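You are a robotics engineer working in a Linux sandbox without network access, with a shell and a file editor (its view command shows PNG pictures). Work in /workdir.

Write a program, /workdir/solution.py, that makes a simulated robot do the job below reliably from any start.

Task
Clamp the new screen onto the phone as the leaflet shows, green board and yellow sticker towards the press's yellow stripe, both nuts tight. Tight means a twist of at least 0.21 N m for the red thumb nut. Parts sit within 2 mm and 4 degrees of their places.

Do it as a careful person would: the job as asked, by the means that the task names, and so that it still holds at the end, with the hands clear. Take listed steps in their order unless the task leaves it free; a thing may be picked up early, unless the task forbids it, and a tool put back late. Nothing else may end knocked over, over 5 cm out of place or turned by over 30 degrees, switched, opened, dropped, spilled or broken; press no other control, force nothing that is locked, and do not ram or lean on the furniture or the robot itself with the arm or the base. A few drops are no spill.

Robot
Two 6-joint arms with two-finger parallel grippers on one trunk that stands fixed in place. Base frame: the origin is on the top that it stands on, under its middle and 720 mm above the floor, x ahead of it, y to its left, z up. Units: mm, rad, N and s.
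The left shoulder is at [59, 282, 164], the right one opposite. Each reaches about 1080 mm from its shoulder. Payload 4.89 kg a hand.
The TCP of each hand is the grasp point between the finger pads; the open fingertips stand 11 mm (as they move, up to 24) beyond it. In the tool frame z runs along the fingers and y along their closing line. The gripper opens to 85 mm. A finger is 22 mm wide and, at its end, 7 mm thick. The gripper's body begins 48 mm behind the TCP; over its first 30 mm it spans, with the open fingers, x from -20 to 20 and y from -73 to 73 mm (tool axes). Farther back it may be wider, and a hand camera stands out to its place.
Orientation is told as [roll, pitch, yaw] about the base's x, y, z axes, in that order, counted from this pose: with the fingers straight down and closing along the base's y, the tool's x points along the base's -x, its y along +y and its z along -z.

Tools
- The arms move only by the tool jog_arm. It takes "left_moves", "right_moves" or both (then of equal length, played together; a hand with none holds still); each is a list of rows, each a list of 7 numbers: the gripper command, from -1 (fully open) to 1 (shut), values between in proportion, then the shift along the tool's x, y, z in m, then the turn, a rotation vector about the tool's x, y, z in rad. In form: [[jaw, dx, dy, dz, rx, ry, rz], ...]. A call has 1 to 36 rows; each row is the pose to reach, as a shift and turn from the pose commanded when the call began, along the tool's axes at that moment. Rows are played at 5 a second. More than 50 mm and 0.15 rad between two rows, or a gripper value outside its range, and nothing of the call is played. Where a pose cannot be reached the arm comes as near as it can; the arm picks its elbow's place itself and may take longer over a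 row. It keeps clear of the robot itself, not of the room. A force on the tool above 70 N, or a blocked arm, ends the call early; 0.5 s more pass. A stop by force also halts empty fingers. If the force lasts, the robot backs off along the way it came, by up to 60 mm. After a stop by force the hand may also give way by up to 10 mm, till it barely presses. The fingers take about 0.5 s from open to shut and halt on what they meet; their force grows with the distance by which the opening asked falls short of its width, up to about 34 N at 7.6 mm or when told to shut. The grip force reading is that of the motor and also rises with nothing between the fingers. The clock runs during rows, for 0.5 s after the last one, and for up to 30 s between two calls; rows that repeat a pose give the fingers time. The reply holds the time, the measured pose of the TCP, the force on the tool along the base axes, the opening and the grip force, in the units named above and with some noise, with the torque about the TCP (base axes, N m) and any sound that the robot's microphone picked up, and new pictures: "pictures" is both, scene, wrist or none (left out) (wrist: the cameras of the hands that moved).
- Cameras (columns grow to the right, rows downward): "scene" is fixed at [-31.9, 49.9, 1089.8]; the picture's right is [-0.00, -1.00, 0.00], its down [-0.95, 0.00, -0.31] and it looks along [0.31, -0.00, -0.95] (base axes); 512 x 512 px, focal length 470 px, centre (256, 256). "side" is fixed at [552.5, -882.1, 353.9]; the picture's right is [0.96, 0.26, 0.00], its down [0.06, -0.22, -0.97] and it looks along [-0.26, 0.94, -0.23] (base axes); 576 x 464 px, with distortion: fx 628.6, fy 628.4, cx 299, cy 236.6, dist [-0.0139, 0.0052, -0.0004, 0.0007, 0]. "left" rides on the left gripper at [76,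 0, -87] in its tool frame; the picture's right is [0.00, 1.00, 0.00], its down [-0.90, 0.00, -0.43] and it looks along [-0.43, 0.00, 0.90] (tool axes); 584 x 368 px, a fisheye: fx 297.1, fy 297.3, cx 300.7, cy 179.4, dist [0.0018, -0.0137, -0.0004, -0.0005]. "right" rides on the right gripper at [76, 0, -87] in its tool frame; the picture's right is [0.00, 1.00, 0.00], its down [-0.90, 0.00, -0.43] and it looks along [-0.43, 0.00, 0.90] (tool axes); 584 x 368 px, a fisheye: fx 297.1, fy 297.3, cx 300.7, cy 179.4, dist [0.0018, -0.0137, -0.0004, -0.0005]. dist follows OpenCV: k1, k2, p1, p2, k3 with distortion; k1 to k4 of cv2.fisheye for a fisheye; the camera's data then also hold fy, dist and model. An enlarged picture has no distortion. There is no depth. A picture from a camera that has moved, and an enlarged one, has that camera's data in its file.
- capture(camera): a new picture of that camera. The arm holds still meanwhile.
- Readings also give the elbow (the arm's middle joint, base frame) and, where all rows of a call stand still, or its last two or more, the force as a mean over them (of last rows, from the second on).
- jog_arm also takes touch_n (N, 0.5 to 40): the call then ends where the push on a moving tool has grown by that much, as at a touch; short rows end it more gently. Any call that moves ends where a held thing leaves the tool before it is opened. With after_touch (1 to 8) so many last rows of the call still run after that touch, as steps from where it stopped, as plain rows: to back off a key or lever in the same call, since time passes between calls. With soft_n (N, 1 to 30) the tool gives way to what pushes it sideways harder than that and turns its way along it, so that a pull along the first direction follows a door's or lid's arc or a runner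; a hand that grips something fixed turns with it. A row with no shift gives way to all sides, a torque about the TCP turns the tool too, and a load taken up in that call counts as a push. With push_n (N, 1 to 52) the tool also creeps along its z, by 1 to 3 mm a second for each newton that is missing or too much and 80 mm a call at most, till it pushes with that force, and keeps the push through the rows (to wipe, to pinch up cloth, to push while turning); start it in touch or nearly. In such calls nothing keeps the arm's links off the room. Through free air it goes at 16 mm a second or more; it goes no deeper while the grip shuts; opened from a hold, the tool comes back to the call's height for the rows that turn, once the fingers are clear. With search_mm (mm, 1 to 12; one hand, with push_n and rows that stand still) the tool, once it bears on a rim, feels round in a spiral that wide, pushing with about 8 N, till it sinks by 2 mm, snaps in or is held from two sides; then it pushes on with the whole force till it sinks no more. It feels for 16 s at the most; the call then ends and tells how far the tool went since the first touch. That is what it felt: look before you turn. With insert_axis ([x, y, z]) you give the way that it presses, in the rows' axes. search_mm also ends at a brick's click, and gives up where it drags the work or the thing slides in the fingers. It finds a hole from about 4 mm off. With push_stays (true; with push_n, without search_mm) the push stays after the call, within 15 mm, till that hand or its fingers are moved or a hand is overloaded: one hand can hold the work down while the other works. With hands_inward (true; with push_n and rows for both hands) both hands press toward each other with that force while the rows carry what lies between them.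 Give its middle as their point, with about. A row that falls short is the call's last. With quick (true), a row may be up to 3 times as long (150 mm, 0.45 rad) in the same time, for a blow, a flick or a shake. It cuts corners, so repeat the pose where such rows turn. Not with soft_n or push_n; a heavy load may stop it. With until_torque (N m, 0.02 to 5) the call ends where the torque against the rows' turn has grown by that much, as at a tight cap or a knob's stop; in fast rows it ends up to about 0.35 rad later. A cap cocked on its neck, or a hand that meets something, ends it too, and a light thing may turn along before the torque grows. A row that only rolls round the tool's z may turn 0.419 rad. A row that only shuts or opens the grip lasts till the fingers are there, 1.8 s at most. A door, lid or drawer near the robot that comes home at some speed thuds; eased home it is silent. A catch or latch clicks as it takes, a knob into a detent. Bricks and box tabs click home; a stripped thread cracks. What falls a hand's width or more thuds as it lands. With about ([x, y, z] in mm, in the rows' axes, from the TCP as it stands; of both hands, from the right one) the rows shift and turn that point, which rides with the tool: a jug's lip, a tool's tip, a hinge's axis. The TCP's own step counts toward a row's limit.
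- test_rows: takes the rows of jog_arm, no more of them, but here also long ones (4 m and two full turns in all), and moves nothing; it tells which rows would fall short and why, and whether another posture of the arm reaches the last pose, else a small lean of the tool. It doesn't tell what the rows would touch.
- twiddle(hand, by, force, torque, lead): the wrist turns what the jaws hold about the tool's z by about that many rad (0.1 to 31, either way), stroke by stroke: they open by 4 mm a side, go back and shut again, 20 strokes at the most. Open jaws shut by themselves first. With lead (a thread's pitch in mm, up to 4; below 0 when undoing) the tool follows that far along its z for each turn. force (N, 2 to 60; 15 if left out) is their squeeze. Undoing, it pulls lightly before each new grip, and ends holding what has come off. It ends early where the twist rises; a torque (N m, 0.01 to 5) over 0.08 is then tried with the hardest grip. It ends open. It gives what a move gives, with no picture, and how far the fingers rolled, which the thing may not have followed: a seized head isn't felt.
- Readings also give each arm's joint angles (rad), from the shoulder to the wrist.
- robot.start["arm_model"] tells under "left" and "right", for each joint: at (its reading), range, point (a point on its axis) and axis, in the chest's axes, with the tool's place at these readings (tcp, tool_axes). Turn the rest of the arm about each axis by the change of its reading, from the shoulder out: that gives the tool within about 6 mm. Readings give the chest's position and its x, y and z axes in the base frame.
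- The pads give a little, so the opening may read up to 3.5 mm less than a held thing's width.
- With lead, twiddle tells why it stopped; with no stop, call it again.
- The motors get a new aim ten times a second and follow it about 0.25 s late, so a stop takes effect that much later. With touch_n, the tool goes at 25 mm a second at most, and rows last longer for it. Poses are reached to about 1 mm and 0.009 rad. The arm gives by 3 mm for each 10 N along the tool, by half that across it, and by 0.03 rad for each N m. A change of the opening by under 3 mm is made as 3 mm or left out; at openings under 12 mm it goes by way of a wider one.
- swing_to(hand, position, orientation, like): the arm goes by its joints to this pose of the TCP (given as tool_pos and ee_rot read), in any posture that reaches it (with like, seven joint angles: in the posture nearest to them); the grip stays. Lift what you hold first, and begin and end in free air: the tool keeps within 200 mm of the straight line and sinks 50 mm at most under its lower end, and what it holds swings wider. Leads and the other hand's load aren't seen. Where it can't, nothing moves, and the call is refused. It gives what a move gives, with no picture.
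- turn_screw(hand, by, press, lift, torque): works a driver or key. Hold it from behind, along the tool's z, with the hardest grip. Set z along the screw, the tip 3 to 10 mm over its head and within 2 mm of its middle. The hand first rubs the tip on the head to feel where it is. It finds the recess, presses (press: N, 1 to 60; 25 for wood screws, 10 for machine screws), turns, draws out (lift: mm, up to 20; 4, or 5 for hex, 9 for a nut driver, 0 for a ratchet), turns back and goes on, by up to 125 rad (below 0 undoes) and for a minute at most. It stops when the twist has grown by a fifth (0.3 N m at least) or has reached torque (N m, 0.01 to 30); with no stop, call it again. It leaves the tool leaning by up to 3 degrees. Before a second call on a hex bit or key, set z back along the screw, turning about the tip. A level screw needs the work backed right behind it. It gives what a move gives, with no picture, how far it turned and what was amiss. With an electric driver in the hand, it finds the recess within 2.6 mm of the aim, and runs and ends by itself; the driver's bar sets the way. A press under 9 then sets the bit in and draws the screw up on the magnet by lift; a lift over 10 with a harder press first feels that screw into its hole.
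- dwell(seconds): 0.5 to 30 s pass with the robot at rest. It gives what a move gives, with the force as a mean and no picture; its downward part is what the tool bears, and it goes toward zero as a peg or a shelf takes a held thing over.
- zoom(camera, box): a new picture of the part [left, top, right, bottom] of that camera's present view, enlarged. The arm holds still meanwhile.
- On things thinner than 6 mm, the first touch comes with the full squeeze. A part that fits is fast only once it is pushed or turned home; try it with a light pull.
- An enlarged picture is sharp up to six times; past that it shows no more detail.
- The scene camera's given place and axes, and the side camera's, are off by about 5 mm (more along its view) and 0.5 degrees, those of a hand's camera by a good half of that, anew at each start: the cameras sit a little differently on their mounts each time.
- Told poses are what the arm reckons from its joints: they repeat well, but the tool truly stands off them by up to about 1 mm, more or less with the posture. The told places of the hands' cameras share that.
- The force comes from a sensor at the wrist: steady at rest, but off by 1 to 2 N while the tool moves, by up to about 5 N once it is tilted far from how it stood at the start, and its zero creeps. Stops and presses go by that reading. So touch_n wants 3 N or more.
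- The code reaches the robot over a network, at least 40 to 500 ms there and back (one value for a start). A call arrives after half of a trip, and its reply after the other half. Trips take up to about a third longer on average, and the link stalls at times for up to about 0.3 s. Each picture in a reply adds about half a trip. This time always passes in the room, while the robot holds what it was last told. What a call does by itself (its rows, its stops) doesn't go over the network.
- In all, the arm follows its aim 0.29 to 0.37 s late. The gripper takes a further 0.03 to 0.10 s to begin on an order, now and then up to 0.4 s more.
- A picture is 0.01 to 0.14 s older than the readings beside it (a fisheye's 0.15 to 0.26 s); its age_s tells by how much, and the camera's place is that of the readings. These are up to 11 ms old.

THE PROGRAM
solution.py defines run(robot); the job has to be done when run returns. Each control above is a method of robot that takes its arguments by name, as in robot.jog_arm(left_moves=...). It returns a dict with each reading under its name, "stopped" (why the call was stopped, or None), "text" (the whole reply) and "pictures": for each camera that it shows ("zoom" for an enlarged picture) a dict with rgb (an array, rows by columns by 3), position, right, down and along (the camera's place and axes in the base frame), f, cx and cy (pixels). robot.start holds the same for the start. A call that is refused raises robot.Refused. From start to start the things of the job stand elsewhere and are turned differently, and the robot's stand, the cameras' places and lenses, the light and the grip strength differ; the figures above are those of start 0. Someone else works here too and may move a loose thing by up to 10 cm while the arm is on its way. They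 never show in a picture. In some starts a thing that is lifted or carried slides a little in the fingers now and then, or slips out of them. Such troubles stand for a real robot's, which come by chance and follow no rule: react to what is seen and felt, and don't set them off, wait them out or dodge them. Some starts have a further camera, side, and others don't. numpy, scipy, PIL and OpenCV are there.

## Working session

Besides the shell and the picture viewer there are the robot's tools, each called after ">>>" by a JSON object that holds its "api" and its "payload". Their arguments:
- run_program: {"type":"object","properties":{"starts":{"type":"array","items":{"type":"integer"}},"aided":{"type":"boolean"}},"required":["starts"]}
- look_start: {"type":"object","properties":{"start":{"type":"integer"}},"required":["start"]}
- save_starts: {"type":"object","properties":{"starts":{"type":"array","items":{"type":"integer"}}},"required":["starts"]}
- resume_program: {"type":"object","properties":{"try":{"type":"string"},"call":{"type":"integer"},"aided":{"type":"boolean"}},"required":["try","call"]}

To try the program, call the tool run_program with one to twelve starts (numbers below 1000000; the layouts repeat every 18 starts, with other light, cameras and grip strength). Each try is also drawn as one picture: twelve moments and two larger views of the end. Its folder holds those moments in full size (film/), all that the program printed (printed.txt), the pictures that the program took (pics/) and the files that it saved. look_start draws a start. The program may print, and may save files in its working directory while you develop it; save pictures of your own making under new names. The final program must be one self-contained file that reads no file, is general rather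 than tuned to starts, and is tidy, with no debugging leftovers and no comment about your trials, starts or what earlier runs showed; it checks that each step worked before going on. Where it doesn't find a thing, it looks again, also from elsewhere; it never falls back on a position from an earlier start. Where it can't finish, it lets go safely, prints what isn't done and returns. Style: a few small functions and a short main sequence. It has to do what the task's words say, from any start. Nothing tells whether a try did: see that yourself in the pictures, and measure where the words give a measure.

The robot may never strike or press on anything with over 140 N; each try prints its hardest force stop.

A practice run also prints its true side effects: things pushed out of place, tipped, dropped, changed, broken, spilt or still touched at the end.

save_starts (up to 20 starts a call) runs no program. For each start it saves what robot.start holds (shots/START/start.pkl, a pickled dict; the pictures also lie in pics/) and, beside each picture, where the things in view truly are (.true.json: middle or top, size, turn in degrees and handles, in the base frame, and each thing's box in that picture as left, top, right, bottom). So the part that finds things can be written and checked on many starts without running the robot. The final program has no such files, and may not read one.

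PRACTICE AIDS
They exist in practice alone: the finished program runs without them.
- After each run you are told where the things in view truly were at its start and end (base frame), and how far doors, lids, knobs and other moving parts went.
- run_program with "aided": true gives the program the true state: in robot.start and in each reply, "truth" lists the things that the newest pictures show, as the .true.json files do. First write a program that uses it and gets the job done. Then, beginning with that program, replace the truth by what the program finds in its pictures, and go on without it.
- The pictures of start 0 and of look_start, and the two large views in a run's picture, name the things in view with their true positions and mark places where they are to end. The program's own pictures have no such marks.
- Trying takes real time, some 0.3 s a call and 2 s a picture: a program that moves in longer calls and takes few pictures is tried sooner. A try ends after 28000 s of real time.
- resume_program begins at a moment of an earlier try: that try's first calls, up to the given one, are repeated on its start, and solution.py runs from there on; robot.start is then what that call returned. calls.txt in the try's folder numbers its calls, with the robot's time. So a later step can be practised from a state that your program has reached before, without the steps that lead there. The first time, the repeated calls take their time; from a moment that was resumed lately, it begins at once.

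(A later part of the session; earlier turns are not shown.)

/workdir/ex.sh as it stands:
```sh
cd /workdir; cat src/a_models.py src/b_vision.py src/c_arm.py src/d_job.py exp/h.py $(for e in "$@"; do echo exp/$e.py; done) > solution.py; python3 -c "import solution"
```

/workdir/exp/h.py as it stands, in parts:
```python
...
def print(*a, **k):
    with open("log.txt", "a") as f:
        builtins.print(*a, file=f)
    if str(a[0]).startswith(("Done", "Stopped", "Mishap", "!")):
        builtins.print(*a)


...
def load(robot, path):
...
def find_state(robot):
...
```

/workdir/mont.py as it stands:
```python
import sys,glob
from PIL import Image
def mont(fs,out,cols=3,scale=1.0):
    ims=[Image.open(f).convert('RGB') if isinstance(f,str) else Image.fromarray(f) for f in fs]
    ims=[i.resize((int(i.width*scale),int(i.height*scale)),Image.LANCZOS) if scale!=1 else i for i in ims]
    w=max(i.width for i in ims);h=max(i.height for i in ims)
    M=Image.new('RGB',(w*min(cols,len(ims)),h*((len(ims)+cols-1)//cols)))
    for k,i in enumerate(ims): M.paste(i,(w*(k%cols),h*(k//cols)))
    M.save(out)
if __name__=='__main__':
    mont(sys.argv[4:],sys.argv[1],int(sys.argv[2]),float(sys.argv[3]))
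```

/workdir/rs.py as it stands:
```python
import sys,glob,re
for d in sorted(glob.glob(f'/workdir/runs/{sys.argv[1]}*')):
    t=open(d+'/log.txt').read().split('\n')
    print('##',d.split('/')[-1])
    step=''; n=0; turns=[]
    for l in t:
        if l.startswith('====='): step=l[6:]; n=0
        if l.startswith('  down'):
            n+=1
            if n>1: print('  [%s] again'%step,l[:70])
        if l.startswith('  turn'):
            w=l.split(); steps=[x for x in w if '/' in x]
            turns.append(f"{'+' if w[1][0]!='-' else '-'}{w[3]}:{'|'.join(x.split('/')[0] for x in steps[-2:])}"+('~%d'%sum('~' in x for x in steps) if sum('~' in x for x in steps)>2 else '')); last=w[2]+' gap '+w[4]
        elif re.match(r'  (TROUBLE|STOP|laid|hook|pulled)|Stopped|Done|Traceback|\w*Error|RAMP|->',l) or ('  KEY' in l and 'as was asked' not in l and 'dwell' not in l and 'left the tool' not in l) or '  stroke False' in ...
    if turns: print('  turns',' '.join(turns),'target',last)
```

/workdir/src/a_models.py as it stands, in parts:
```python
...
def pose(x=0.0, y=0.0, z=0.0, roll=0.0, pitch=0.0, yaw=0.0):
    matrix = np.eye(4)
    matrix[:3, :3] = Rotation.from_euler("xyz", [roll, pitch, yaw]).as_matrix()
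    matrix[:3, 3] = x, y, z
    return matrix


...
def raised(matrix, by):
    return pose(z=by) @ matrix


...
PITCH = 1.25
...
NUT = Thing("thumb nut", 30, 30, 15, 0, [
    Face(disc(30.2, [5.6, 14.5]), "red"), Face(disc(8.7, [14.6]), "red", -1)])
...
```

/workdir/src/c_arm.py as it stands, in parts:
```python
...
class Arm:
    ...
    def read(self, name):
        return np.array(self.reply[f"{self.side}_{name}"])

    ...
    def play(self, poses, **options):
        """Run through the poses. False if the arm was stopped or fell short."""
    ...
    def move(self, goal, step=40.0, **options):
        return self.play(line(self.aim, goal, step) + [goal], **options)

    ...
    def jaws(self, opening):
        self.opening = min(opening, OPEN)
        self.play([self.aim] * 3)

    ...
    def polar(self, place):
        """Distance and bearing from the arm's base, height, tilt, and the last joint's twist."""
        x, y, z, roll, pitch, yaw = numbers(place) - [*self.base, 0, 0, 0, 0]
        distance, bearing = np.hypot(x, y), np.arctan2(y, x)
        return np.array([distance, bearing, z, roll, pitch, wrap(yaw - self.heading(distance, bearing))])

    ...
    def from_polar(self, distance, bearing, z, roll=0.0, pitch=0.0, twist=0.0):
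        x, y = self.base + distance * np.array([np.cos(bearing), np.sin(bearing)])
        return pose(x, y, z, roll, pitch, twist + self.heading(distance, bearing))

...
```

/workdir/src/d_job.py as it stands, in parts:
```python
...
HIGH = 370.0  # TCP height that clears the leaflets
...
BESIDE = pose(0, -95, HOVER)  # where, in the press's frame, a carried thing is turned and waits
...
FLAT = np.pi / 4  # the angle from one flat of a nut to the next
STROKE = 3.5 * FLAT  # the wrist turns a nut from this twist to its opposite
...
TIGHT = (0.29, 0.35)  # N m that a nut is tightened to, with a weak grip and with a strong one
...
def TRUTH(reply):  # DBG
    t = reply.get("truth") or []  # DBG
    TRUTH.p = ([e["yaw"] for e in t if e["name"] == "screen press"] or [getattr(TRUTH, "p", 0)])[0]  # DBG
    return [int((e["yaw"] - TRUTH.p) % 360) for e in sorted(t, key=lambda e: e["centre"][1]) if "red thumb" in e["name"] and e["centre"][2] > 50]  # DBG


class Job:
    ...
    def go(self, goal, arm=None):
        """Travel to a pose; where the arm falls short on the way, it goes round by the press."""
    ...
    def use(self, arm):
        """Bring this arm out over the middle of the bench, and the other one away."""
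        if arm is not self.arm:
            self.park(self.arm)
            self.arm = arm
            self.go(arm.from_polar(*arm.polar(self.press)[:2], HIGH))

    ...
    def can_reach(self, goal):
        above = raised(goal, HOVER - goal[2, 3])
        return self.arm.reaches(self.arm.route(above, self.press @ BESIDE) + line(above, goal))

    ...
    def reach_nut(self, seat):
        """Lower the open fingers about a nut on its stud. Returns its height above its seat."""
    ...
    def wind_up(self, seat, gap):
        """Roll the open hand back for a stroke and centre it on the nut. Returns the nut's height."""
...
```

```bash
cd /workdir && cat runs/043_start12/log.txt; ls runs/043_start12/pics | tail -5; python3 mont.py v/a.png 2 1 $(ls runs/043_start12/pics/*_left.png | tail -1) $(ls runs/043_start12/pics/*_scene.png | tail -1) runs/043_start12/pics/000_side.png
```

```text
state /workdir/runs/041_start12/state_1.pkl 80
left [130, 160, 190, 220, 250, 280, 310, 340]
300   0   0   0   0   0   0   2   2 
330   .   .   0   0   0   0   2   2 
360   .   .   0   0   0   0   2   2 
390   .   .   .   0   0   0   0   2 
420   .   .   .   0   0   0   0   2 
450   .   .   .   0   0   0   0   2 
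left .3
300   0   0   0   1   2   2   2   2 
330   .   .   0   0   2   2   2   2 
360   .   .   0   0   1   2   2   2 
390   .   .   .   0   1   1   2   2 
420   .   .   .   0   1   1   2   2 
450   .   .   .   0   1   1   2   2 
right, park 330 2.2 [-2.623 -0.45   0.     1.854  1.401  1.567  0.009] [223.8 334.9 547. ] [-135.   686.3  369.9]
300   0   0   0   0   0   0   0   0 
330   .   .   0   0   0   0   0   0 
360   .   .   0   0   0   0   0   0 
390   .   .   .   0   0   0   0   0 
420   .   .   .   0   0   0   0   0 
450   .   .   .   0   0   0   0   0 
right, park 450 2.4 [-2.702 -0.145  0.     1.648  1.504  1.573  0.01 ] [119.  399.9 585.1] [-272.5  724.2  369.5]
300   1   1   2   2   2   2   2   2 
330   .   .   0   2   2   2   2   0 
360   .   .   0   0   0   0   0   0 
390   .   .   .   0   0   0   0   0 
420   .   .   .   0   0   0   0   0 
450   .   .   .   0   0   0   0   0 
right, park 560 2.6 [-2.841  0.126  0.     1.377  1.501  1.573  0.005] [ 11.  442.1 586. ] [-420.1  708.1  370.1]
300   1   1   2   2   2   2   2   2 
330   .   .   2   2   2   2   2   0 
360   .   .   0   2   0   0   0   0 
390   .   .   .   0   0   0   0   0 
420   .   .   .   0   0   0   0   0 
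450   .   .   .   0   0   0   0   0 
108_zoom.png
758_left.json
758_left.png
759_scene.json
759_scene.pngTraceback (most recent call last):
  File "/workdir/mont.py", line 11, in <module>
    mont(sys.argv[4:],sys.argv[1],int(sys.argv[2]),float(sys.argv[3]))
    ~~~~^^^^^^^^^^^^^^^^^^^^^^^^^^^^^^^^^^^^^^^^^^^^^^^^^^^^^^^^^^^^^^
  File "/workdir/mont.py", line 4, in mont
    ims=[Image.open(f).convert('RGB') if isinstance(f,str) else Image.fromarray(f) for f in fs]
         ~~~~~~~~~~^^^
    fp = builtins.open(filename, "rb")
FileNotFoundError: [Errno 2] No such file or directory: 'runs/043_start12/pics/000_side.png'
```

```bash
cd /workdir && python3 mont.py v/a.png 2 1.2 runs/043_start12/pics/758_left.png runs/043_start12/pics/759_scene.png start0/pics/000_side.png runs/041_start1/pics/000_side.png
```

```text
(no output)
```

View /workdir/v/a.png

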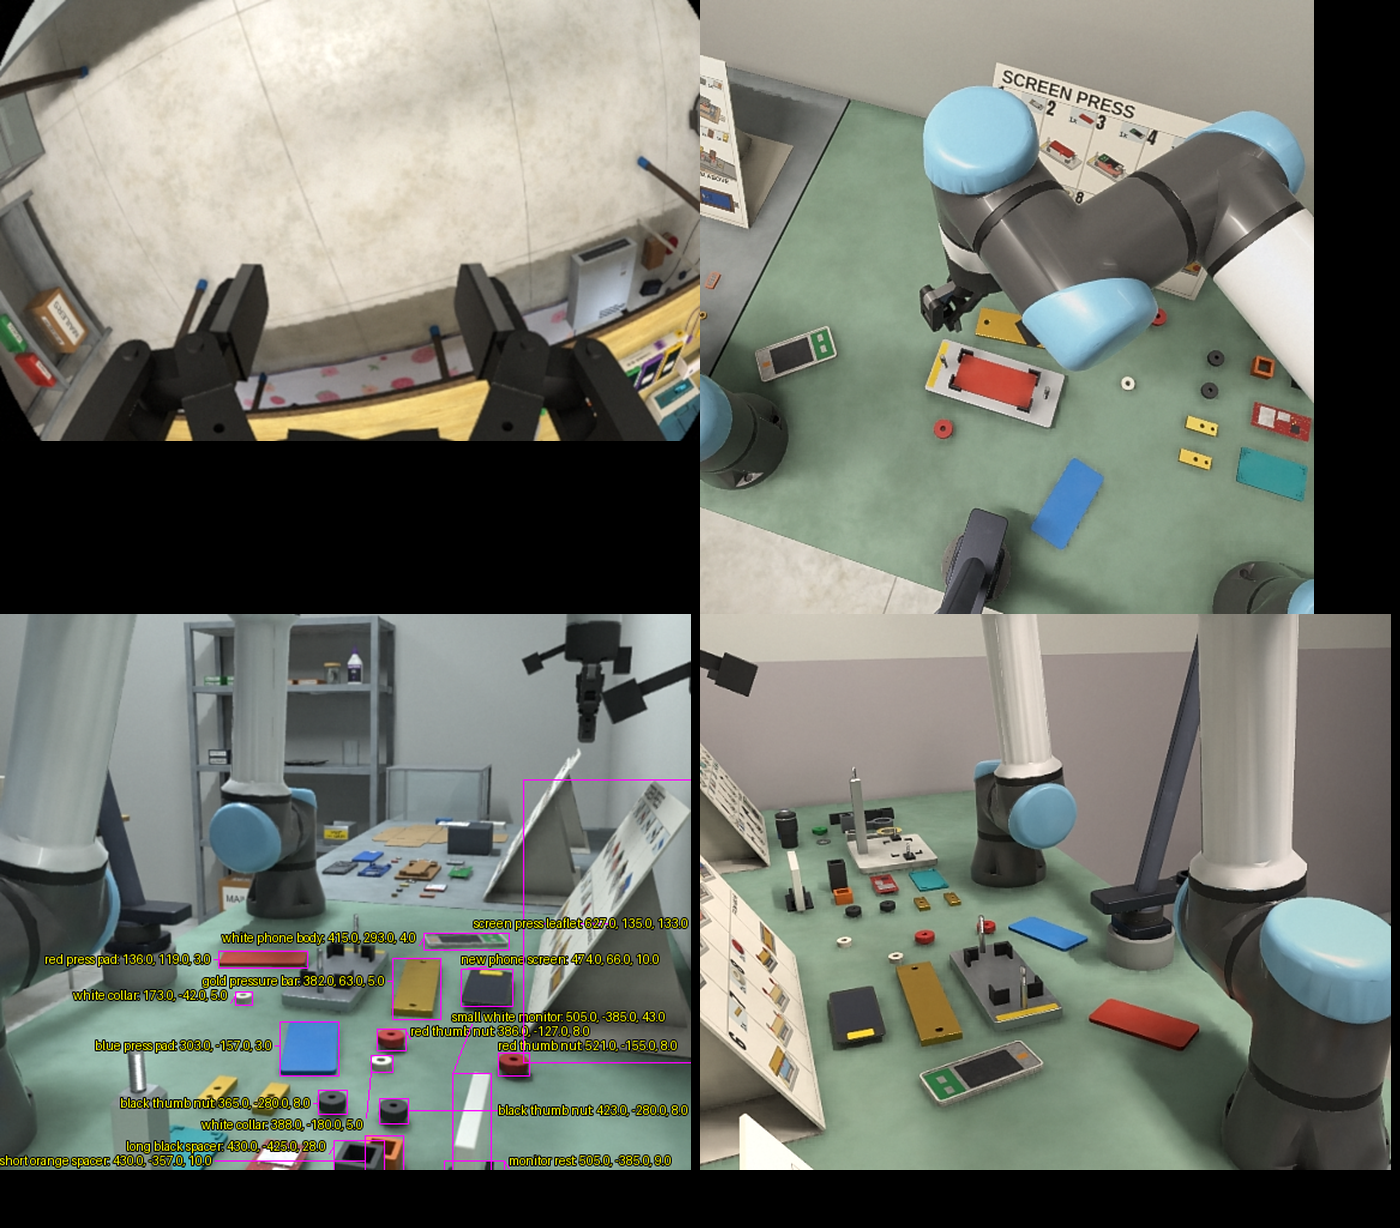

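```bash
cd /workdir && cat > exp/e19.py <<'E'


def run(robot):
    job = load(robot, find_state(robot))
    left, right = job.arms
    xs, ys = range(10, 341, 30), range(210, 481, 30)

    def table(arm, pitch=0.0):
        for y in ys:
            row = ""
            for x in xs:
                if np.hypot(x - 60, y - 420) < 135 or np.hypot(x - 60, y - 420) > 280:
                    row += "  . "; continue
                ok = 0
                for yaw in (0.3, 1.8):
                    ways = [pose(x, y, 22, 0, p, yaw + h) for p in ({pitch, -pitch}) for h in (0, np.pi)]
                    ok += any(job.can_reach(w) for w in ways if abs(arm.polar(w)[5]) < 2.9)
                row += f"  {ok} "
            print(y, row)
    job.use(right)
    job.go(right.from_polar(*right.polar(job.press @ BESIDE)[:3]))
    print("   ", "".join(f"{x:4d}" for x in xs))
    for d, b in ((540, 2.6), (540, 2.3)):
        job.go(left.from_polar(d, b, HIGH), left)
        print("right, park", d, b, left.read("joint angles"), left.read("elbow"), left.read("tool_pos")); table(right)
E
bash ex.sh e19
```

```text
(no output)
```

>>> {"api": "resume_program", "payload": {"try": "041_start12", "call": 80}}

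```text
start 12: the program ran to its end; ended at 297 s after 309 calls; force stops 0; side effects: none; picture: runs/044_start12/film.png
truly, at the start (base frame, mm): red press pad middle [393.0, 332.0, 3.0], turned -90.0 degrees; white phone body middle [220.0, 395.0, 4.0], turned 129.0 degrees; new phone screen middle [468.0, 70.0, 10.0], turned -89.0 degrees; blue press pad middle [127.0, -105.0, 3.0], turned 164.0 degrees; gold pressure bar middle [378.0, 21.0, 5.0], turned -84.0 degrees; white collar middle [365.0, 195.0, 5.0], turned 29.0 degrees; white collar middle [337.0, -150.0, 5.0], turned 18.0 degrees; red thumb nut middle [175.0, 116.0, 8.0], turned -1.0 degrees; red thumb nut middle [466.0, -171.0, 8.0], turned 89.0 degrees; screen press leaflet middle [623.0, -21.0, 133.0], turned -92.0 degrees; black thumb nut middle [423.0, -280.0, 8.0], turned -90.0 degrees; small white monitor middle [505.0, -385.0, 43.0], turned -90.0 degrees; black thumb nut middle [365.0, -280.0, 8.0], turned -90.0 degrees; short orange spacer middle [430.0, -357.0, 10.0], turned -90.0 degrees; monitor rest middle [505.0, -385.0, 9.0], turned -90.0 degrees; gold board clamp middle [305.0, -279.0, 4.0], turned -90.0 degrees
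truly, at the end (base frame, mm): red press pad middle [272.0, 60.0, 19.0], turned -90.0 degrees; white phone body middle [220.0, 395.0, 4.0], turned 129.0 degrees; new phone screen middle [468.0, 70.0, 10.0], turned -89.0 degrees; blue press pad middle [127.0, -105.0, 3.0], turned 164.0 degrees; gold pressure bar middle [378.0, 21.0, 5.0], turned -84.0 degrees; white collar middle [365.0, 195.0, 5.0], turned 29.0 degrees; white collar middle [337.0, -150.0, 5.0], turned 18.0 degrees; red thumb nut middle [175.0, 116.0, 8.0], turned -1.0 degrees; red thumb nut middle [466.0, -171.0, 8.0], turned 89.0 degrees; screen press middle [272.0, 60.0, 37.0], turned -90.0 degrees; screen press leaflet middle [623.0, -21.0, 133.0], turned -92.0 degrees; black thumb nut middle [365.0, -280.0, 8.0], turned -90.0 degrees; black thumb nut middle [423.0, -280.0, 8.0], turned -90.0 degrees; gold board clamp middle [305.0, -279.0, 4.0], turned -90.0 degrees; gold board clamp middle [250.0, -279.0, 4.0], turned -90.0 degrees; short orange spacer middle [430.0, -357.0, 10.0], turned -90.0 degrees
```

```bash
cd /workdir && cat runs/044_start12/log.txt
```

```text
state /workdir/runs/041_start12/state_1.pkl 80
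      10  40  70 100 130 160 190 220 250 280 310 340
right, park 540 2.6 [-2.85   0.077  0.     1.431  1.504  1.573  0.01 ] [ 30.8 436.  588. ] [-403.  698.  370.]
210   2   2   2   2   2   2   2   2   .   .   .   . 
240   2   2   2   2   2   2   2   2   2   .   .   . 
270   1   1   1   1   1   2   2   2   2   2   .   . 
300   .   .   .   .   1   1   2   2   2   2   2   . 
330   .   .   .   .   .   .   2   2   2   2   2   . 
360   .   .   .   .   .   .   0   2   2   2   2   . 
390   .   .   .   .   .   .   .   2   2   2   2   . 
420   .   .   .   .   .   .   .   1   2   2   2   2 
450   .   .   .   .   .   .   .   0   2   2   0   . 
480   .   .   .   .   .   .   0   0   0   0   0   . 
right, park 540 2.3 [-2.552  0.073  0.     1.438  1.513  1.569  0.007] [ 38.  443.  588.1] [-299.7  822.2  369.8]
210   2   2   2   2   2   2   2   2   .   .   .   . 
240   2   2   2   2   2   2   2   2   2   .   .   . 
270   1   1   1   1   1   2   2   2   2   2   .   . 
300   .   .   .   .   1   1   2   2   2   2   2   . 
330   .   .   .   .   .   .   2   2   2   2   2   . 
360   .   .   .   .   .   .   0   2   2   2   2   . 
390   .   .   .   .   .   .   .   2   2   2   2   . 
420   .   .   .   .   .   .   .   0   2   2   2   2 
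450   .   .   .   .   .   .   .   0   2   2   0   . 
480   .   .   .   .   .   .   0   0   0   0   0   . 
```

```bash
cd /workdir && python3 rs.py 041 | grep -v "not found" | cut -c1-330; sed -n '/saved 9/,$p' runs/041_start15/log.txt | cut -c1-260 | head -70
```

```text
## 041_start1
Stopped: the press could not be measured. Not done: fit the red pad, fit the phone body, fit the screen, fit the blue pad, fit the
## 041_start10
[red pad 137.5]  STOP 54 jog_arm stopped in row 5 (right hand): the held thing left the tool; the commanded pose is now the measured one
[red pad 137.5]  KEY 54 jog_arm heard thud
[red pad 137.5]  TROUBLE the right arm could not get through stopped in row 5 (right hand): the held thing left the tool; the commanded pose is n
[pressure bar 455.4]  STOP 201 jog_arm stopped in row 5 (right hand): the held thing left the tool; the commanded pose is now the measured one
[pressure bar 455.4]  TROUBLE the pressure bar is not in the fingers None
[collar 550.3]  STOP 259 jog_arm stopped in row 4 (right hand): the held thing left the tool; the commanded pose is now the measured one
[collar 550.3]  TROUBLE the collar is not in the fingers None
Done: the screen is clamped and both nuts are tight.
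  turns -1.6:-2|5~12 +1.6:8|8~14 -1.18:31|40~15 +0.71:27|44~4 -0.43:21|39 +0.07:44 target 0.35 gap -0.05
## 041_start12
  [red pad 140.6] again   down True [0.14 -0.07 -0.20 | -0.01 -0.09 0.21] [-1.   0.7  0.4] [-0
Stopped: the phone body could not be fitted. Not done: fit the phone body, fit the screen, fit the blue pad, fit the pressure bar,
## 041_start15
  [thumb nut 608.9] again   down False [-0.45 -0.20 16.91 | -0.11 0.09 -0.09] [0.4 0.3 0.1] [0.0
  [thumb nut 608.9] again   down False [1.48 -0.46 6.67 | -0.09 -1.24 -0.09] [-2.  -0.8 -0.5] [-
Done: the screen is clamped and both nuts are tight.
  turns -1.59:3|3~10 +1.6:4|4~12 -1.59:5|-4~16 +1.35:12|33~12 -0.08:42 +1.6:17|11~17 -0.99:27|46~14 +1.6:16|9~17 -1.19:24|33~16 +1.6:-10|-3~21 -0.79:27|32~7 +1.04:-10|47~7 -0.08:39 +0.27:26|59 target 0.29 gap 0.03
## 041_start4
  [screen 323.4] again   down False [-0.39 -0.66 4.10 | -0.49 2.85 0.57] [0.9 0.4 1.9] [-0.05
  [screen 323.4] again   down False [0.20 -0.57 4.41 | -0.38 3.08 0.51] [ 1.3 -0.5  1.9] [0.0
  [screen 323.4] again   down False [-0.85 -0.76 3.90 | -0.10 2.80 0.61] [0.9 0.9 1.3] [-0.03
  [screen 323.4] again   down False [-0.35 0.80 2.56 | -0.41 0.07 0.06] [2.1 0.2 1.4] [-0.03 
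  [thumb nut 837.1] again   down False [-0.11 0.19 7.88 | -0.01 -0.22 -0.25] [ 0.6 -0.4 -1.9] [ 
Done: the screen is clamped and both nuts are tight.
  turns -1.6:1|2~18 +1.59:9|10~4 -1.55:34|36~12 +0.31:16|47~4 -0.06:43 +0.36:27|50~4 target 0.35 gap 0.44
## 041_start5
  [collar 458.2] again   down False [-0.60 -0.09 26.36 | -0.13 -0.07 0.31] [ 0.8 -0.8  1.6] [
  [collar 458.2] again   down True [0.38 0.25 -0.12 | 0.20 2.90 -0.09] [ 1.2 -0.5  2.4] [0.06
Done: the screen is clamped and both nuts are tight.
  turns -1.59:3|2 +1.6:5|5 -1.11:31|33~8 +0.28:23|34 -0.35:27|34 +0.36:32|36 target 0.32 gap -0.2
## 041_start7
[pressure bar 345.2]  TROUBLE the fingers met something beside the pressure bar stopped in row 6 (right hand): the force on the tool changed by as muc
[pressure bar 345.2]  hook [-0.04 0.01 0.70 | 0.17 -0.11 0.13] [-0.2 -0.3  0.2]
[pressure bar 345.2]  pulled [-0.01 -130.29 0.60 | 0.17 -0.11 0.13] [0.1 1.  0.7]
[pressure bar 345.2]  TROUBLE the fingers met something beside the pressure bar None
  [collar 580.7] again   down False [0.21 0.29 -0.56 | 0.02 0.63 -0.17] [-0.8 -0.2  0.5] [ 0.
  [thumb nut 783.3] again   down False [0.43 0.05 16.11 | -0.22 -0.20 0.09] [ 0.4 -1.6 -0.7] [ 0
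  [thumb nut 783.3] again   down False [1.19 -0.22 6.66 | 0.09 -0.92 0.14] [-0.5 -1.  -2.9] [ 0.
Done: the screen is clamped and both nuts are tight.
  turns -1.6:2|2~20 +1.6:5|4 -1.59:9|9~19 +0.68:29|33~7 -0.07:36 +0.08:38 -0.15:27|34~3 target 0.32 gap 0.11
## 041_start9
[phone body 189.4]  STOP 87 jog_arm stopped in row 17 (left hand): the held thing left the tool; the commanded pose is now the measured one
[phone body 189.4]  KEY 87 jog_arm heard thud
[phone body 189.4]  TROUBLE the left arm could not get through stopped in row 17 (left hand): the held thing left the tool; the commanded pose is no
[phone body 189.4]  plan left 37 -15
[blue pad 421.5]  STOP 166 jog_arm stopped in row 3 (left hand): the held thing left the tool; the commanded pose is now the measured one
[blue pad 421.5]  TROUBLE the blue pad is not in the fingers None
[blue pad 421.5]  STOP 219 jog_arm stopped in row 4 (right hand): the held thing left the tool; the commanded pose is now the measured one
[blue pad 421.5]  TROUBLE the blue pad is not in the fingers None
[blue pad 421.5]  plan right 46 -30
[blue pad 421.5]  plan right 34 0
  [collar 860.8] again   down False [0.08 -0.16 24.99 | -0.06 0.24 -0.12] [-0.4  0.9 -0.3] [-
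  [collar 860.8] again   down True [0.57 0.03 -0.22 | 0.19 0.54 -0.07] [-0.2  1.1  0.6] [-0.1
  [thumb nut 1057.3] again   down False [0.03 0.28 15.85 | 0.02 0.21 -0.06] [ 0.2  1.2 -0.9] [-0.
  [thumb nut 1057.3] again   down False [1.10 -0.56 6.50 | -0.26 -1.16 -0.05] [-2.4  1.9  0.4] [-
Done: the screen is clamped and both nuts are tight.
  turns -1.6:4|5 +1.6:7|9 -0.88:32|39 +0.47:33|37 -0.12:27|43 +0.4:22|44 target 0.35 gap 0.24
saved 9 at call 400
  press [-0.05 0.05 -0.06 | -0.04 -0.03 -0.20] 0.93
  seated [0.04 -0.27 0.46 | 0.05 -0.40 -0.00] 0.76
  nut [0.29 0.28 0.55 | 0.00 -0.00 90.26] 0.74 0.46
  turn -86.0 0.29 1.59 0.55 [178, 79] [87, 79] 2/2 3/2 3/2 4/2 4/2 4/2 3/2 3/2 4/2 4/2 4/4~ 4/4~ 3/3~ 2/2~ 5/4~ 4/3~ 4/3~ 3/3~ 3/4~ 3/4~
  press [-0.69 0.69 -0.11 | -0.02 -0.00 -0.03] 0.93
  seated [-0.19 -0.01 0.58 | 0.02 0.18 0.00] 0.79
  nut [0.31 0.59 0.43 | -0.00 0.00 -89.74] 0.73 0.58
  turn 86.0 0.29 1.6 0.43 [87, 79] [87, 348] 3/2 3/2 3/2 2/2 4/2 3/2 2/3 3/2 3/3~ 2/3~ 2/3~ 3/3~ 1/3~ -4/4~ 4/3~ 3/3~ 6/4~ 1/3~ 4/3~ 4/2~
  press [0.52 -0.59 -0.09 | -0.04 -0.03 -0.08] 0.92
  seated [0.01 -0.19 0.21 | 0.17 -0.59 -0.00] 0.75
  nut [0.15 0.20 0.24 | 0.01 0.01 90.37] 0.73 0.21
  turn -86.0 0.3 1.59 0.24 [88, 348] [356, 13] 6/3 4/2 4/3 3/3 6/3 5/5 -2/5~ 7/8~ 1/6~ 7/3~ 7/5~ 8/4~ 9/4~ 12/1~ 8/1~ 13/-2~ 12/4~ 17/5~ 9/3~ 9/1~ 5/-0~ -4/-1~
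  press [-0.33 0.62 0.16 | -0.02 -0.03 0.17] 0.94
  seated [-0.34 0.15 0.43 | 0.11 0.49 0.00] 0.75
  nut [0.15 0.21 0.25 | -0.01 0.00 -89.79] 0.7 0.43
  turn 86.0 0.29 1.35 0.25 [350, 13] [356, 299] 4/6~ 1/7~ 3/2~ 7/2 6/1 8/-1~ 5/6 1/10~ 10/7 12/-1~ 12/4 9/2~ 26/6 14/-0 23/-0 15/-2 17/4~ 20/-1~ 11/-2~ 13/-2~ 16/-4~ 12/-0 33/-0
  press [0.49 -0.77 0.01 | -0.04 -0.03 -0.00] 0.93
  seated [-0.16 -0.32 0.24 | 0.50 -0.33 -0.00] 0.75
  nut [0.12 0.23 0.31 | 0.00 0.01 90.20] 0.7 0.24
  turn -86.0 0.29 0.08 0.31 [357, 299] [357, 300] 42/-2~
  press [-1.20 2.20 -0.02 | -0.01 0.00 -0.83] 0.94
  seated [-0.24 0.03 0.28 | 0.34 0.02 0.00] 0.77
  nut [0.54 0.13 0.18 | -0.00 0.00 -88.99] 0.72 0.28
  turn 86.0 0.29 1.6 0.18 [358, 300] [68, 237] 10/-0 5/10~ 7/-1~ 1/-1 2/-0~ -15/-1~ 5/-1 7/-0~ 13/-0 11/2 7/-3~ 17/-0 12/-4~ 7/-2~ 17/-2~ 15/-1~ 4/-3 22/-1~ 12/-1~ 21/-1 22/-2~ 6/-0 20/7~ 9/-0~ 17/-1~ 11/-0~
  press [3.26 0.44 -0.07 | -0.04 -0.03 -0.02] 0.92
  press [-0.34 0.03 -0.17 | -0.03 -0.04 -0.04] 0.92
  seated [-0.04 -0.17 0.02 | -0.07 -0.39 0.00] 0.77
  nut [-0.05 0.29 0.18 | 0.01 0.01 91.10] 0.72 0.02
  turn -86.0 0.29 0.99 0.18 [60, 229] [38, 245] 8/-4~ 14/-1 4/-0~ 12/-0~ 9/1~ 9/-0~ 7/-1~ 11/-0~ 3/-0~ -3/-0~ -4/-1~ 9/-0~ 17/0~ 27/-0~ 46/-0~
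  press [0.43 2.89 0.04 | -0.01 -0.01 -1.31] 0.94
  seated [-0.11 0.03 0.11 | 0.56 -0.17 -0.00] 0.74
  nut [0.41 0.12 -0.10 | -0.01 0.00 -87.58] 0.69 0.11
  turn 86.0 0.29 1.6 -0.1 [95, 285] [77, 193] 9/-0~ 9/2 2/-0~ 12/5~ 4/-0~ 8/-3~ 6/-2~ -13/-1~ 12/-1 13/5~ 10/-3 9/-1 19/1~ 7/-1 10/-1~ 8/11~ 4/-3~ 1/-5 6/-1~ 4/-0~ 27/-0~ 16/0~ 9/-0~
  press [4.00 1.78 -0.06 | -0.04 -0.03 -0.59] 0.94
  press [0.15 0.29 -0.08 | -0.03 -0.04 0.05] 0.92
  seated [0.06 -0.17 -0.13 | 0.51 -0.41 -0.00] 0.74
  nut [0.21 0.30 0.28 | 0.00 0.01 92.92] 0.74 -0.13
  turn -86.0 0.29 1.19 0.28 [61, 216] [34, 286] 6/-0~ 4/-1 13/-2 12/-1 9/-2 12/-0~ 6/-2~ 5/-1~ 6/7~ 1/-3~ -8/-1~ 14/-0~ 23/-1~ 28/-1~ 14/-1~ 25/-0~ 10/-2~ 17/-1~ 24/-1~ 33/-0~
  press [2.77 3.31 0.04 | -0.01 -0.01 -2.00] 0.9
  press [-0.33 -0.21 0.11 | -0.02 -0.02 -0.01] 0.94
  seated [-0.07 0.13 0.19 | 0.46 -0.41 -0.00] 0.69
  nut [0.45 0.30 0.02 | -0.01 -0.00 -85.05] 0.65 0.19
  turn 86.0 0.29 1.6 0.02 [40, 287] [149, 186] 14/3 14/11~ 22/1 24/0~ 18/0~ 20/-0~ 14/-1 17/-0 17/-3~ 22/-4~ 26/-0 18/-3~ 24/12~ 21/-3~ 11/-2~ 14/-1 10/10~ 10/2~ 13/6~ 12/-6~ 2/-0~ -11/-1 -15/-2~ -5/2~ 6/-2~ -9/-4~ -16/-2~ -10/-1 -3/-5~
  press [5.25 2.74 -0.02 | -0.03 -0.04 0.11] 0.92
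  press [-0.12 0.14 -0.01 | -0.03 -0.04 -0.00] 0.92
  seated [-0.01 -0.23 0.59 | 0.28 -0.45 -0.00] 0.79
  nut [0.07 0.25 0.81 | 0.01 0.01 94.84] 0.75 0.59
  turn -86.0 0.29 0.79 0.81 [150, 187] [149, 187] 21/1 19/4 17/6 10/5 10/-1 5/-0~ -4/-2 -27/-1~ -11/0~ 25/1~ 21/-0~ 27/-0~ 32/-1~
  press [-0.16 3.17 0.02 | -0.01 -0.02 -1.41] 0.91
  press [-0.27 -0.01 0.18 | -0.02 -0.02 -0.01] 0.94
  seated [-0.05 0.14 0.10 | 0.37 -0.36 -0.00] 0.68
  nut [0.26 0.22 -0.06 | -0.01 0.01 -83.72] 0.75 0.1
  turn 86.0 0.3 1.04 -0.06 [150, 187] [150, 188] -9/-5~ -22/-2~ 5/-1 25/-1 16/-2~ 19/-4~ 6/0 5/10~ 3/5~ 16/-1 -4/-2 -6/-1 -15/-0 -10/-1 47/-1~
  press [1.21 1.09 -0.03 | -0.03 -0.04 0.29] 0.92
  seated [-0.19 -0.16 0.94 | 0.10 -0.36 -0.00] 0.81
  nut [0.13 0.78 0.86 | 0.00 0.01 95.97] 0.79 0.94
  turn -86.0 0.3 0.08 0.86 [150, 187] [150, 187] 39/2
  press [-0.50 0.72 0.07 | -0.02 -0.02 -0.03] 0.93
  seated [-0.02 0.06 0.02 | 0.34 -0.41 -0.00] 0.69
  nut [0.12 0.47 0.03 | -0.01 0.01 -83.99] 0.71 0.02
  turn 86.0 0.29 0.27 0.03 [150, 187] [150, 187] 4/3 2/2 26/2 59/1
Done: the screen is clamped and both nuts are tight.
```

```bash
cd /workdir && ls -lt exp | head -40; grep -l twiddle exp/* src_old*/*; cat exp/e17.py; cat exp/nutlib.py | head -80
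```

```text
total 96
-rw-r--r-- 1 agent agent 1035 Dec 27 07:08 e19.py
-rw-r--r-- 1 agent agent 3895 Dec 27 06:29 h.py
-rw-r--r-- 1 agent agent  576 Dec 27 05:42 e18.py
-rw-r--r-- 1 agent agent 1283 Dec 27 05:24 drop.py
-rw-r--r-- 1 agent agent  726 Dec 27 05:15 e17.py
-rw-r--r-- 1 agent agent  355 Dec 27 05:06 e16.py
-rw-r--r-- 1 agent agent 1615 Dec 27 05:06 lab2.py
-rw-r--r-- 1 agent agent 1055 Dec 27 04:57 e15.py
-rw-r--r-- 1 agent agent  452 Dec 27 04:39 e14.py
-rw-r--r-- 1 agent agent  543 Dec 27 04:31 e13.py
-rw-r--r-- 1 agent agent 6236 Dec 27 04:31 nutlib.py
-rw-r--r-- 1 agent agent  283 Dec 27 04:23 e12.py
-rw-r--r-- 1 agent agent  418 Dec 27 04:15 e11.py
-rw-r--r-- 1 agent agent 1157 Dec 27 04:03 e10.py
-rw-r--r-- 1 agent agent  333 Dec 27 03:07 e9.py
-rw-r--r-- 1 agent agent  600 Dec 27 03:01 e8.py
-rw-r--r-- 1 agent agent  756 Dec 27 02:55 e7.py
-rw-r--r-- 1 agent agent  285 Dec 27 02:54 e6.py
-rw-r--r-- 1 agent agent 2013 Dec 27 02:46 e5.py
-rw-r--r-- 1 agent agent 2067 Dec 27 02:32 e4.py
-rw-r--r-- 1 agent agent 1416 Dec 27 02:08 e3.py
-rw-r--r-- 1 agent agent 1137 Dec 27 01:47 e2.py
-rw-r--r-- 1 agent agent 1613 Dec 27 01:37 e1.py
exp/e10.py
exp/e3.py
exp/e6.py
exp/e9.py
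exp/nutlib.py
src_old22/d_job.py

class _R: pass
def ramp(job, seat, step=-0.03, n=14):
    arm = job.arm
    job.wind_up(seat, job.reach_nut(seat)); arm.roll(STROKE - 2 * FLAT)
    k = int(seat[0, 3] > 0); y0 = TRUTH(arm.reply)[k]; z0 = job.robot.dwell(seconds=0.5)[f"{arm.side}_torque"][2]
    arm.jaws(0); arm.move(raised(arm.aim, -1.5)); out = []
    for _ in range(40):
        arm.roll(arm.twist - step); y = TRUTH(arm.reply)[k]
        out.append(f"{(arm.read('torque')[2] - z0) * 100:.0f}/{y}")
        if abs((y - y0 + 180) % 360 - 180) > 3: break
    arm.jaws(42)
    print("RAMP", seat[0, 3], y0, " ".join(out[-8:]))

def tighten(job):
    save(job, 9)
    _tighten(job)
    for _, seat in job.placed[:-3:-1]: ramp(job, seat)
Job.tighten = tighten

class Lab:
    def __init__(self, robot, path):
        self.job = load(robot, path); self.arm = self.job.arm; self.robot = self.job.robot
        self.places = {x: self.job.press @ pose(x, 0, 57.3) for x in (86, -86)}
    def truth(self, reply=None):
        t = (reply or self.robot.capture(camera=self.arm.side)).get("truth") or []
        out = []
        for e in (t if isinstance(t, list) else t.get("things", t)):
            if "red thumb" in e["name"] or e["name"] == "screen press":
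                out.append((e["centre"][1], e["yaw"]))
        return [y for _, y in sorted(out)]
    def rep(self, name, own=False):
        arm = self.arm
        print(name, "tw", round(np.degrees(arm.polar(arm.pose)[5]), 1), "z", arm.pose[2, 3], arm.read("contact_force"), arm.read("torque"), arm.read("gripper_width"), arm.read("grip_force"), self.truth(arm.reply if own else None), arm.reply["time"])
    def onto(self, x, twist=2.9):
        arm, job, place = self.arm, self.job, self.places[x]
        arm.opening = 42
        if apart(place, arm.aim) > 10:
            job.rise()
            job.go(arm.from_polar(*arm.polar(place)[:2], HOVER, twist=np.clip(arm.polar(arm.aim)[5], -2.8, 2.8)))
            arm.move(pose(*place[:2, 3], place[2, 3] + grip_height(NUT), yaw=numbers(arm.aim)[5]), 15)
        arm.roll(twist)
        view = arm.look(outline(NUT, place)).behind(arm.fingers())
        seen, support, _ = fit([view], NUT, place, (1, 1, 1, 0.003, 0.003, 0.01), 2)
        self.places[x] = place = pose(*seen[:3, 3])
        print("nut", fmt(inv(job.press) @ place), round(support, 2))
        arm.move(place @ pose(z=grip_height(NUT), yaw=numbers(arm.aim)[5]))
    def twiddle(self, by, torque):
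        arm = self.arm
        arm.reply = self.robot.twiddle(hand=arm.side, by=by, torque=torque, lead=PITCH * np.sign(by))
        arm.aim = arm.pose
        self.rep(f"twiddle {by} {torque}")
        print("    ", arm.reply["text"].split("chest axes")[1].split("\n")[1:])
    def steps(self, step, n, stop=9):
        arm = self.arm
        for k in range(n):
            arm.reply = self.robot.jog_arm(**{arm.side + "_moves": [[1, 0, 0, 0, 0, 0, step / 2]] + [[1, 0, 0, 0, 0, 0, step]] * 3}, pictures="wrist")
            self.rep("  step", True)
            if arm.read("torque")[2] > stop: break
        arm.aim = arm.pose
    def turn(self, by, step, torque, name="turn"):
        arm = self.arm
        t0 = arm.polar(arm.pose)[5]
        n = min(int(abs(by) / step) + 1, 36)
        arm.reply = self.robot.jog_arm(**{arm.side + "_moves": [[1, 0, 0, 0, 0, 0, by * k / n] for k in range(1, n + 1)]}, until_torque=torque)
        arm.aim = arm.pose
        self.rep(f"{name} {by} {torque} rolled {np.degrees(t0 - arm.polar(arm.pose)[5]):.1f} {'STOP' if arm.reply['stopped'] else ''}")
        return bool(arm.reply["stopped"])
    def hold_test(self, x, torques=(0.12, 0.2, 0.3)):
        self.onto(x, 0); self.arm.jaws(0); self.rep("gripped")
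        for t in torques:
            if not self.turn(-0.9, 0.025, t, "back"): break
        self.arm.jaws(42); self.rep("open")
    def rel(self, reply=None):
        t = (reply or self.robot.capture(camera=self.arm.side)).get("truth") or []
        t = t if isinstance(t, list) else t.get("things", t)
        p = [e["yaw"] for e in t if e["name"] == "screen press"]
        if p: self.pyaw = p[0]
        return [int((e["yaw"] - self.pyaw) % 360) for e in sorted(t, key=lambda e: e["centre"][1]) if "red thumb" in e["name"]]
    def tw(self, seat, by=2 * np.pi, **kw):
        job, arm = self.job, self.arm
        gap = job.centre_on_nut(seat, job.reach_nut(seat))
        before = self.rel()
        arm.reply = self.robot.twiddle(hand=arm.side, by=by, lead=PITCH * np.sign(by), **kw)
        arm.aim = arm.pose
        print("TW", seat[0, 3], round(gap, 2), kw, before, self.rel(), self.pyaw, arm.reply["fingers rolled"], arm.reply["strokes"], bool(arm.reply["stopped"]))
    def ramp(self, seat, step, n, until=4):
        job, arm = self.job, self.arm
        job.wind_up(seat, job.reach_nut(seat)); arm.roll(1.0)
        k = int(seat[0, 3] > 0); y0 = self.rel()[k]; z0 = arm.read("torque")[2]
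        arm.jaws(0)
        out = [f"{arm.read('torque')[2] - z0:.2f}/{arm.read('gripper_width')}/{self.rel()[k]}"]
        for _ in range(n):
            arm.reply = self.robot.jog_arm(**{arm.side + "_moves": [[1, 0, 0, 0, 0, 0, step]] * 3}, pictures="wrist")
            y = self.rel(arm.reply)[k]
            out.append(f"{arm.read('torque')[2] - z0:.2f}/{arm.read('gripper_width')}/{y}")
            if abs((y - y0 + 180) % 360 - 180) > until: break
        arm.aim = arm.pose
        arm.jaws(42)
```

```bash
cd /workdir && ls runs | tr '\n' ' '; sed -n '/^===== thumb/,/saved 9/p' runs/041_start15/log.txt | cut -c1-200 | grep -v "in hand"
```

```text
002_start17 003_start17 004_start17 005_start17 006_start14 009_start17 010_start17 011_start17 012_start17 013_start17 014_start17 015_start0 015_start13 015_start17 015_start6 016_start0 017_start0 018_start0 019_start0 020_start0 021_start0 022_start0 023_start0 023_start13 023_start17 023_start6 024_start17 025_start17 026_start17 027_start17 028_start11 028_start16 028_start2 028_start3 028_start6 028_start8 029_start3 030_start3 031_start3 032_start3 033_start8 034_start8 035_start8 036_start8 037_start8 038_start8 039_start8 040_start8 041_start1 041_start10 041_start12 041_start15 041_start4 041_start5 041_start7 041_start9 042_start12 043_start12 044_start12 ===== thumb nut 480.2
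saved 7 at call 233
  sighting [328.00 -112.00 0.00 | 0.00 0.00 0.00] 0.91
  plan right 2 0
  hover right [('[327.35 -115.13 -0.30 | 0.07 0.00 6.01]', 0.77), ('[327.36 -115.13 -0.32 | 0.12 -0.03 -6.04]', 0.75)]
  low [327.44 -114.78 0.13 | 0.04 -0.01 -0.17] 0.98
  grip [0.23 -0.08 -27.36 | -0.21 -0.06 105.08] 29.4 20.4 [ 0.1  0.  -0.2]
  press [0.02 1.23 0.05 | 0.00 -0.01 0.06] 0.92
  KEY 253 jog_arm stopped in row 11 (right hand) the force on the tool changed by as much as was asked; the commanded pose now lies on the row's line, as far along as the tool got
  down False [-0.48 -0.33 7.67 | 0.02 -0.47 0.03] [-0.1 -0.8 -0.1] [0.05 0.   0.  ]
  press [-0.25 -0.87 0.04 | -0.01 -0.01 0.17] 0.93
  seated [-0.01 0.08 7.66 | 0.15 -0.40 -0.00] 0.85
  press [-0.13 0.29 0.12 | -0.02 -0.02 -0.04] 0.94
  seated [-0.08 0.06 7.80 | 0.08 -0.37 -0.00] 0.78
  nut [0.39 0.14 7.56 | -0.00 0.01 -89.83] 0.81 7.5
  stroke True 5.5 [-0.4  0.   0. ] [-0.02 -0.05  0.02] [33]
  nut [0.18 0.29 6.45 | -0.01 0.01 -89.82] 0.83 6.41
  stroke True 5.5 [ 0.2 -0.1 -0.4] [0.01 0.01 0.04] [78]
  nut [0.43 0.33 5.37 | -0.00 0.01 -89.82] 0.79 5.31
  stroke True 5.5 [ 0.4 -0.1 -0.3] [ 0.   -0.01  0.02] [124]
  nut [0.30 0.57 4.38 | 0.00 -0.00 -89.82] 0.71 4.22
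  stroke True 5.5 [0.3 0.1 0. ] [-0.03 -0.04  0.02] [169]
  nut [0.08 0.87 3.28 | -0.01 0.02 -89.81] 0.83 3.13
  stroke True 5.5 [-0.1  0.2 -0.3] [-0.01 -0.03  0.02] [215]
  nut [0.13 0.79 2.13 | -0.01 0.01 -89.82] 0.86 2.03
  stroke True 5.5 [-0.1  0.2 -0.5] [-0.03 -0.03  0.01] [260]
  nut [0.23 0.95 0.95 | -0.01 0.01 -89.81] 0.74 0.94
  stroke True 3.14 [-1.7 -2.8  0.4] [0.08 0.1  0.02] [80]
  nut [0.26 0.81 0.13 | -0.00 0.00 -89.81] 0.73 0.31
===== thumb nut 608.9
saved 8 at call 310
  sighting [406.00 96.00 0.00 | 0.00 0.00 0.00] 0.88
  plan right 9 0
  hover right [('[405.35 100.38 -0.06 | -0.03 0.21 -0.81]', 0.76), ('[405.34 100.35 -0.12 | -0.08 0.21 1.71]', 0.75)]
  low [404.90 100.14 0.21 | 0.00 0.17 -1.43] 0.81
  grip [-0.12 -0.21 -27.49 | -0.16 -0.16 -44.98] 29.4 21.4 [-0.1  0.1 -0.6]
  press [0.75 -0.18 0.09 | -0.01 0.01 0.26] 0.9
  KEY 331 jog_arm stopped in row 6 (right hand) the force on the tool changed by as much as was asked; the commanded pose now lies on the row's line, as far along as the tool got
  down False [0.53 -0.53 16.31 | 0.35 -0.04 -0.10] [-0.5 -0.6  0.2] [-0.02 -0.02 -0.01]
  KEY 337 jog_arm stopped in row 5 (right hand) the force on the tool changed by as much as was asked; the commanded pose now lies on the row's line, as far along as the tool got
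  down False [-0.45 -0.20 16.91 | -0.11 0.09 -0.09] [0.4 0.3 0.1] [0.01 0.01 0.  ]
  KEY 343 jog_arm stopped in row 11 (right hand) the force on the tool changed by as much as was asked; the commanded pose now lies on the row's line, as far along as the tool got
  down False [1.48 -0.46 6.67 | -0.09 -1.24 -0.09] [-2.  -0.8 -0.5] [-0.02  0.    0.  ]
  press [-0.38 -0.14 -0.06 | -0.02 -0.05 -0.23] 0.92
  seated [0.09 -0.10 7.54 | 0.06 -0.34 -0.00] 0.89
  press [-0.13 0.17 0.01 | -0.03 -0.04 0.09] 0.92
  seated [0.04 -0.24 7.67 | 0.04 -0.15 -0.00] 0.83
  nut [0.06 0.27 7.70 | -0.00 0.00 90.05] 0.85 7.5
  stroke True 5.5 [ 0.1  0.1 -0.1] [-0.01  0.    0.02] [133, 80]
  nut [0.20 0.20 6.57 | -0.01 0.00 90.06] 0.86 6.41
  stroke True 5.5 [-3.   1.2 -0.2] [-0.02 -0.02  0.02] [178, 79]
  nut [0.05 0.10 5.58 | 0.00 0.00 90.06] 0.81 5.31
  stroke True 5.5 [-3.5  0.9  0.1] [ 0.03 -0.07  0.02] [223, 79]
  nut [0.08 0.22 4.53 | 0.01 -0.00 90.06] 0.81 4.22
  stroke True 5.5 [-1.2  4.7 -0.3] [ 0.13 -0.1   0.02] [268, 79]
  nut [0.18 0.20 3.54 | -0.00 0.01 90.05] 0.83 3.12
  stroke True 5.5 [ 0.1 -0.4 -0.5] [ 0.19 -0.06  0.01] [313, 79]
  nut [0.18 0.06 2.37 | -0.00 0.00 90.06] 0.83 2.03
  stroke True 5.5 [-0.3 -0.2 -0.6] [-0.01  0.02  0.01] [358, 79]
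  nut [0.13 0.27 1.29 | -0.00 0.01 90.06] 0.77 0.94
  stroke True 3.14 [-4.5 -2.7  0.2] [ 0.01 -0.09  0.01] [179, 79]
  nut [0.24 -0.01 0.59 | 0.00 -0.00 90.06] 0.75 0.31
saved 9 at call 400
```

```bash
cd /workdir && cat > exp/t1.py <<'E'


def turn_nut(self, seat):
    arm = self.arm
    gap = self.wind_up(seat, self.reach_nut(seat))
    r = self.robot.dwell(seconds=0.5)
    zero, f0 = r[f"{arm.side}_torque"][2], np.array(r[f"{arm.side}_contact_force"])
    arm.jaws(0)
    arm.move(raised(arm.aim, -V.get("down", 1.5)))
    felt, tight = 0.0, np.clip(0.014 * arm.read("grip_force"), *TIGHT)
    log, before = [], TRUTH(arm.reply)
    k = int(seat[0, 3] > 0)
    while felt < tight and arm.twist > STROKE - 2 * FLAT:
        f = arm.read("contact_force") - f0
        shift = np.zeros(3)
        if V.get("null"):
            shift = ((f - [0, 0, V.get("push", 3)]) * [0.1, 0.1, 0.2]).clip(-0.3, 0.3)
        turn = -(0.04 if felt > 0.1 else 0.08)
        arm.play([pose(*shift) @ arm.aim @ pose(z=PITCH * turn / (2 * np.pi), yaw=turn)] * 2)
        felt = arm.read("torque")[2] - zero
        f = arm.read("contact_force") - f0
        t = TRUTH(arm.reply)
        log.append(f"{felt * 100:.0f}/{f[2]:.0f}/{norm(f[:2]):.0f}" + ("" if abs((t[1 - k] - before[1 - k] + 180) % 360 - 180) < 3 else "!"))
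    arm.jaws(NUT.width + 12)
    print("  turn", seat[0, 3], round(tight, 2), round(STROKE - arm.twist, 2), round(gap, 2), before, TRUTH(arm.reply), " ".join(log))
    return felt >= tight and gap < 1.5


Job.turn_nut = turn_nut
E
cat > exp/v.py <<'E'

V = dict(null=True)
E
bash ex.sh t1 v e17
```

```text
(no output)
```

>>> {"api": "resume_program", "payload": {"try": "041_start15", "call": 400, "aided": true}}

```text
start 15: the program ran to its end; ended at 1165 s after 274 calls; force stops 0; side effects: none; picture: runs/045_start15/film.png
truly, at the start (base frame, mm): red press pad middle [210.0, 303.0, 3.0], turned -73.0 degrees; white phone body middle [381.0, 252.0, 4.0], turned -22.0 degrees; new phone screen middle [419.0, -8.0, 10.0], turned -96.0 degrees; blue press pad middle [147.0, -187.0, 3.0], turned 90.0 degrees; gold pressure bar middle [325.0, 61.0, 5.0], turned -91.0 degrees; white collar middle [136.0, 71.0, 5.0], turned -17.0 degrees; white collar middle [403.0, -213.0, 5.0], turned 106.0 degrees; red thumb nut middle [405.0, 100.0, 8.0], turned 127.0 degrees; red thumb nut middle [327.0, -115.0, 8.0], turned 65.0 degrees; screen press leaflet middle [574.0, 10.0, 133.0], turned -90.0 degrees; black thumb nut middle [373.0, -330.0, 8.0], turned -90.0 degrees; small white monitor middle [455.0, -435.0, 43.0], turned -90.0 degrees; black thumb nut middle [315.0, -330.0, 8.0], turned -90.0 degrees; monitor rest middle [455.0, -435.0, 9.0], turned -90.0 degrees; short orange spacer middle [380.0, -407.0, 10.0], turned -90.0 degrees; gold board clamp middle [255.0, -330.0, 4.0], turned -90.0 degrees
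truly, at the end (base frame, mm): red press pad middle [220.0, 7.0, 19.0], turned -91.0 degrees; white phone body middle [220.0, 7.0, 26.0], turned -90.0 degrees; new phone screen middle [220.0, 6.0, 30.0], turned -91.0 degrees; blue press pad middle [220.0, 7.0, 35.0], turned 89.0 degrees; gold pressure bar middle [220.0, 6.0, 43.0], turned -91.0 degrees; white collar middle [218.0, -79.0, 52.0], turned 162.0 degrees; white collar middle [221.0, 93.0, 52.0], turned 175.0 degrees; red thumb nut middle [219.0, -79.0, 64.0], turned -112.0 degrees; red thumb nut middle [221.0, 93.0, 64.0], turned -122.0 degrees
Done
```

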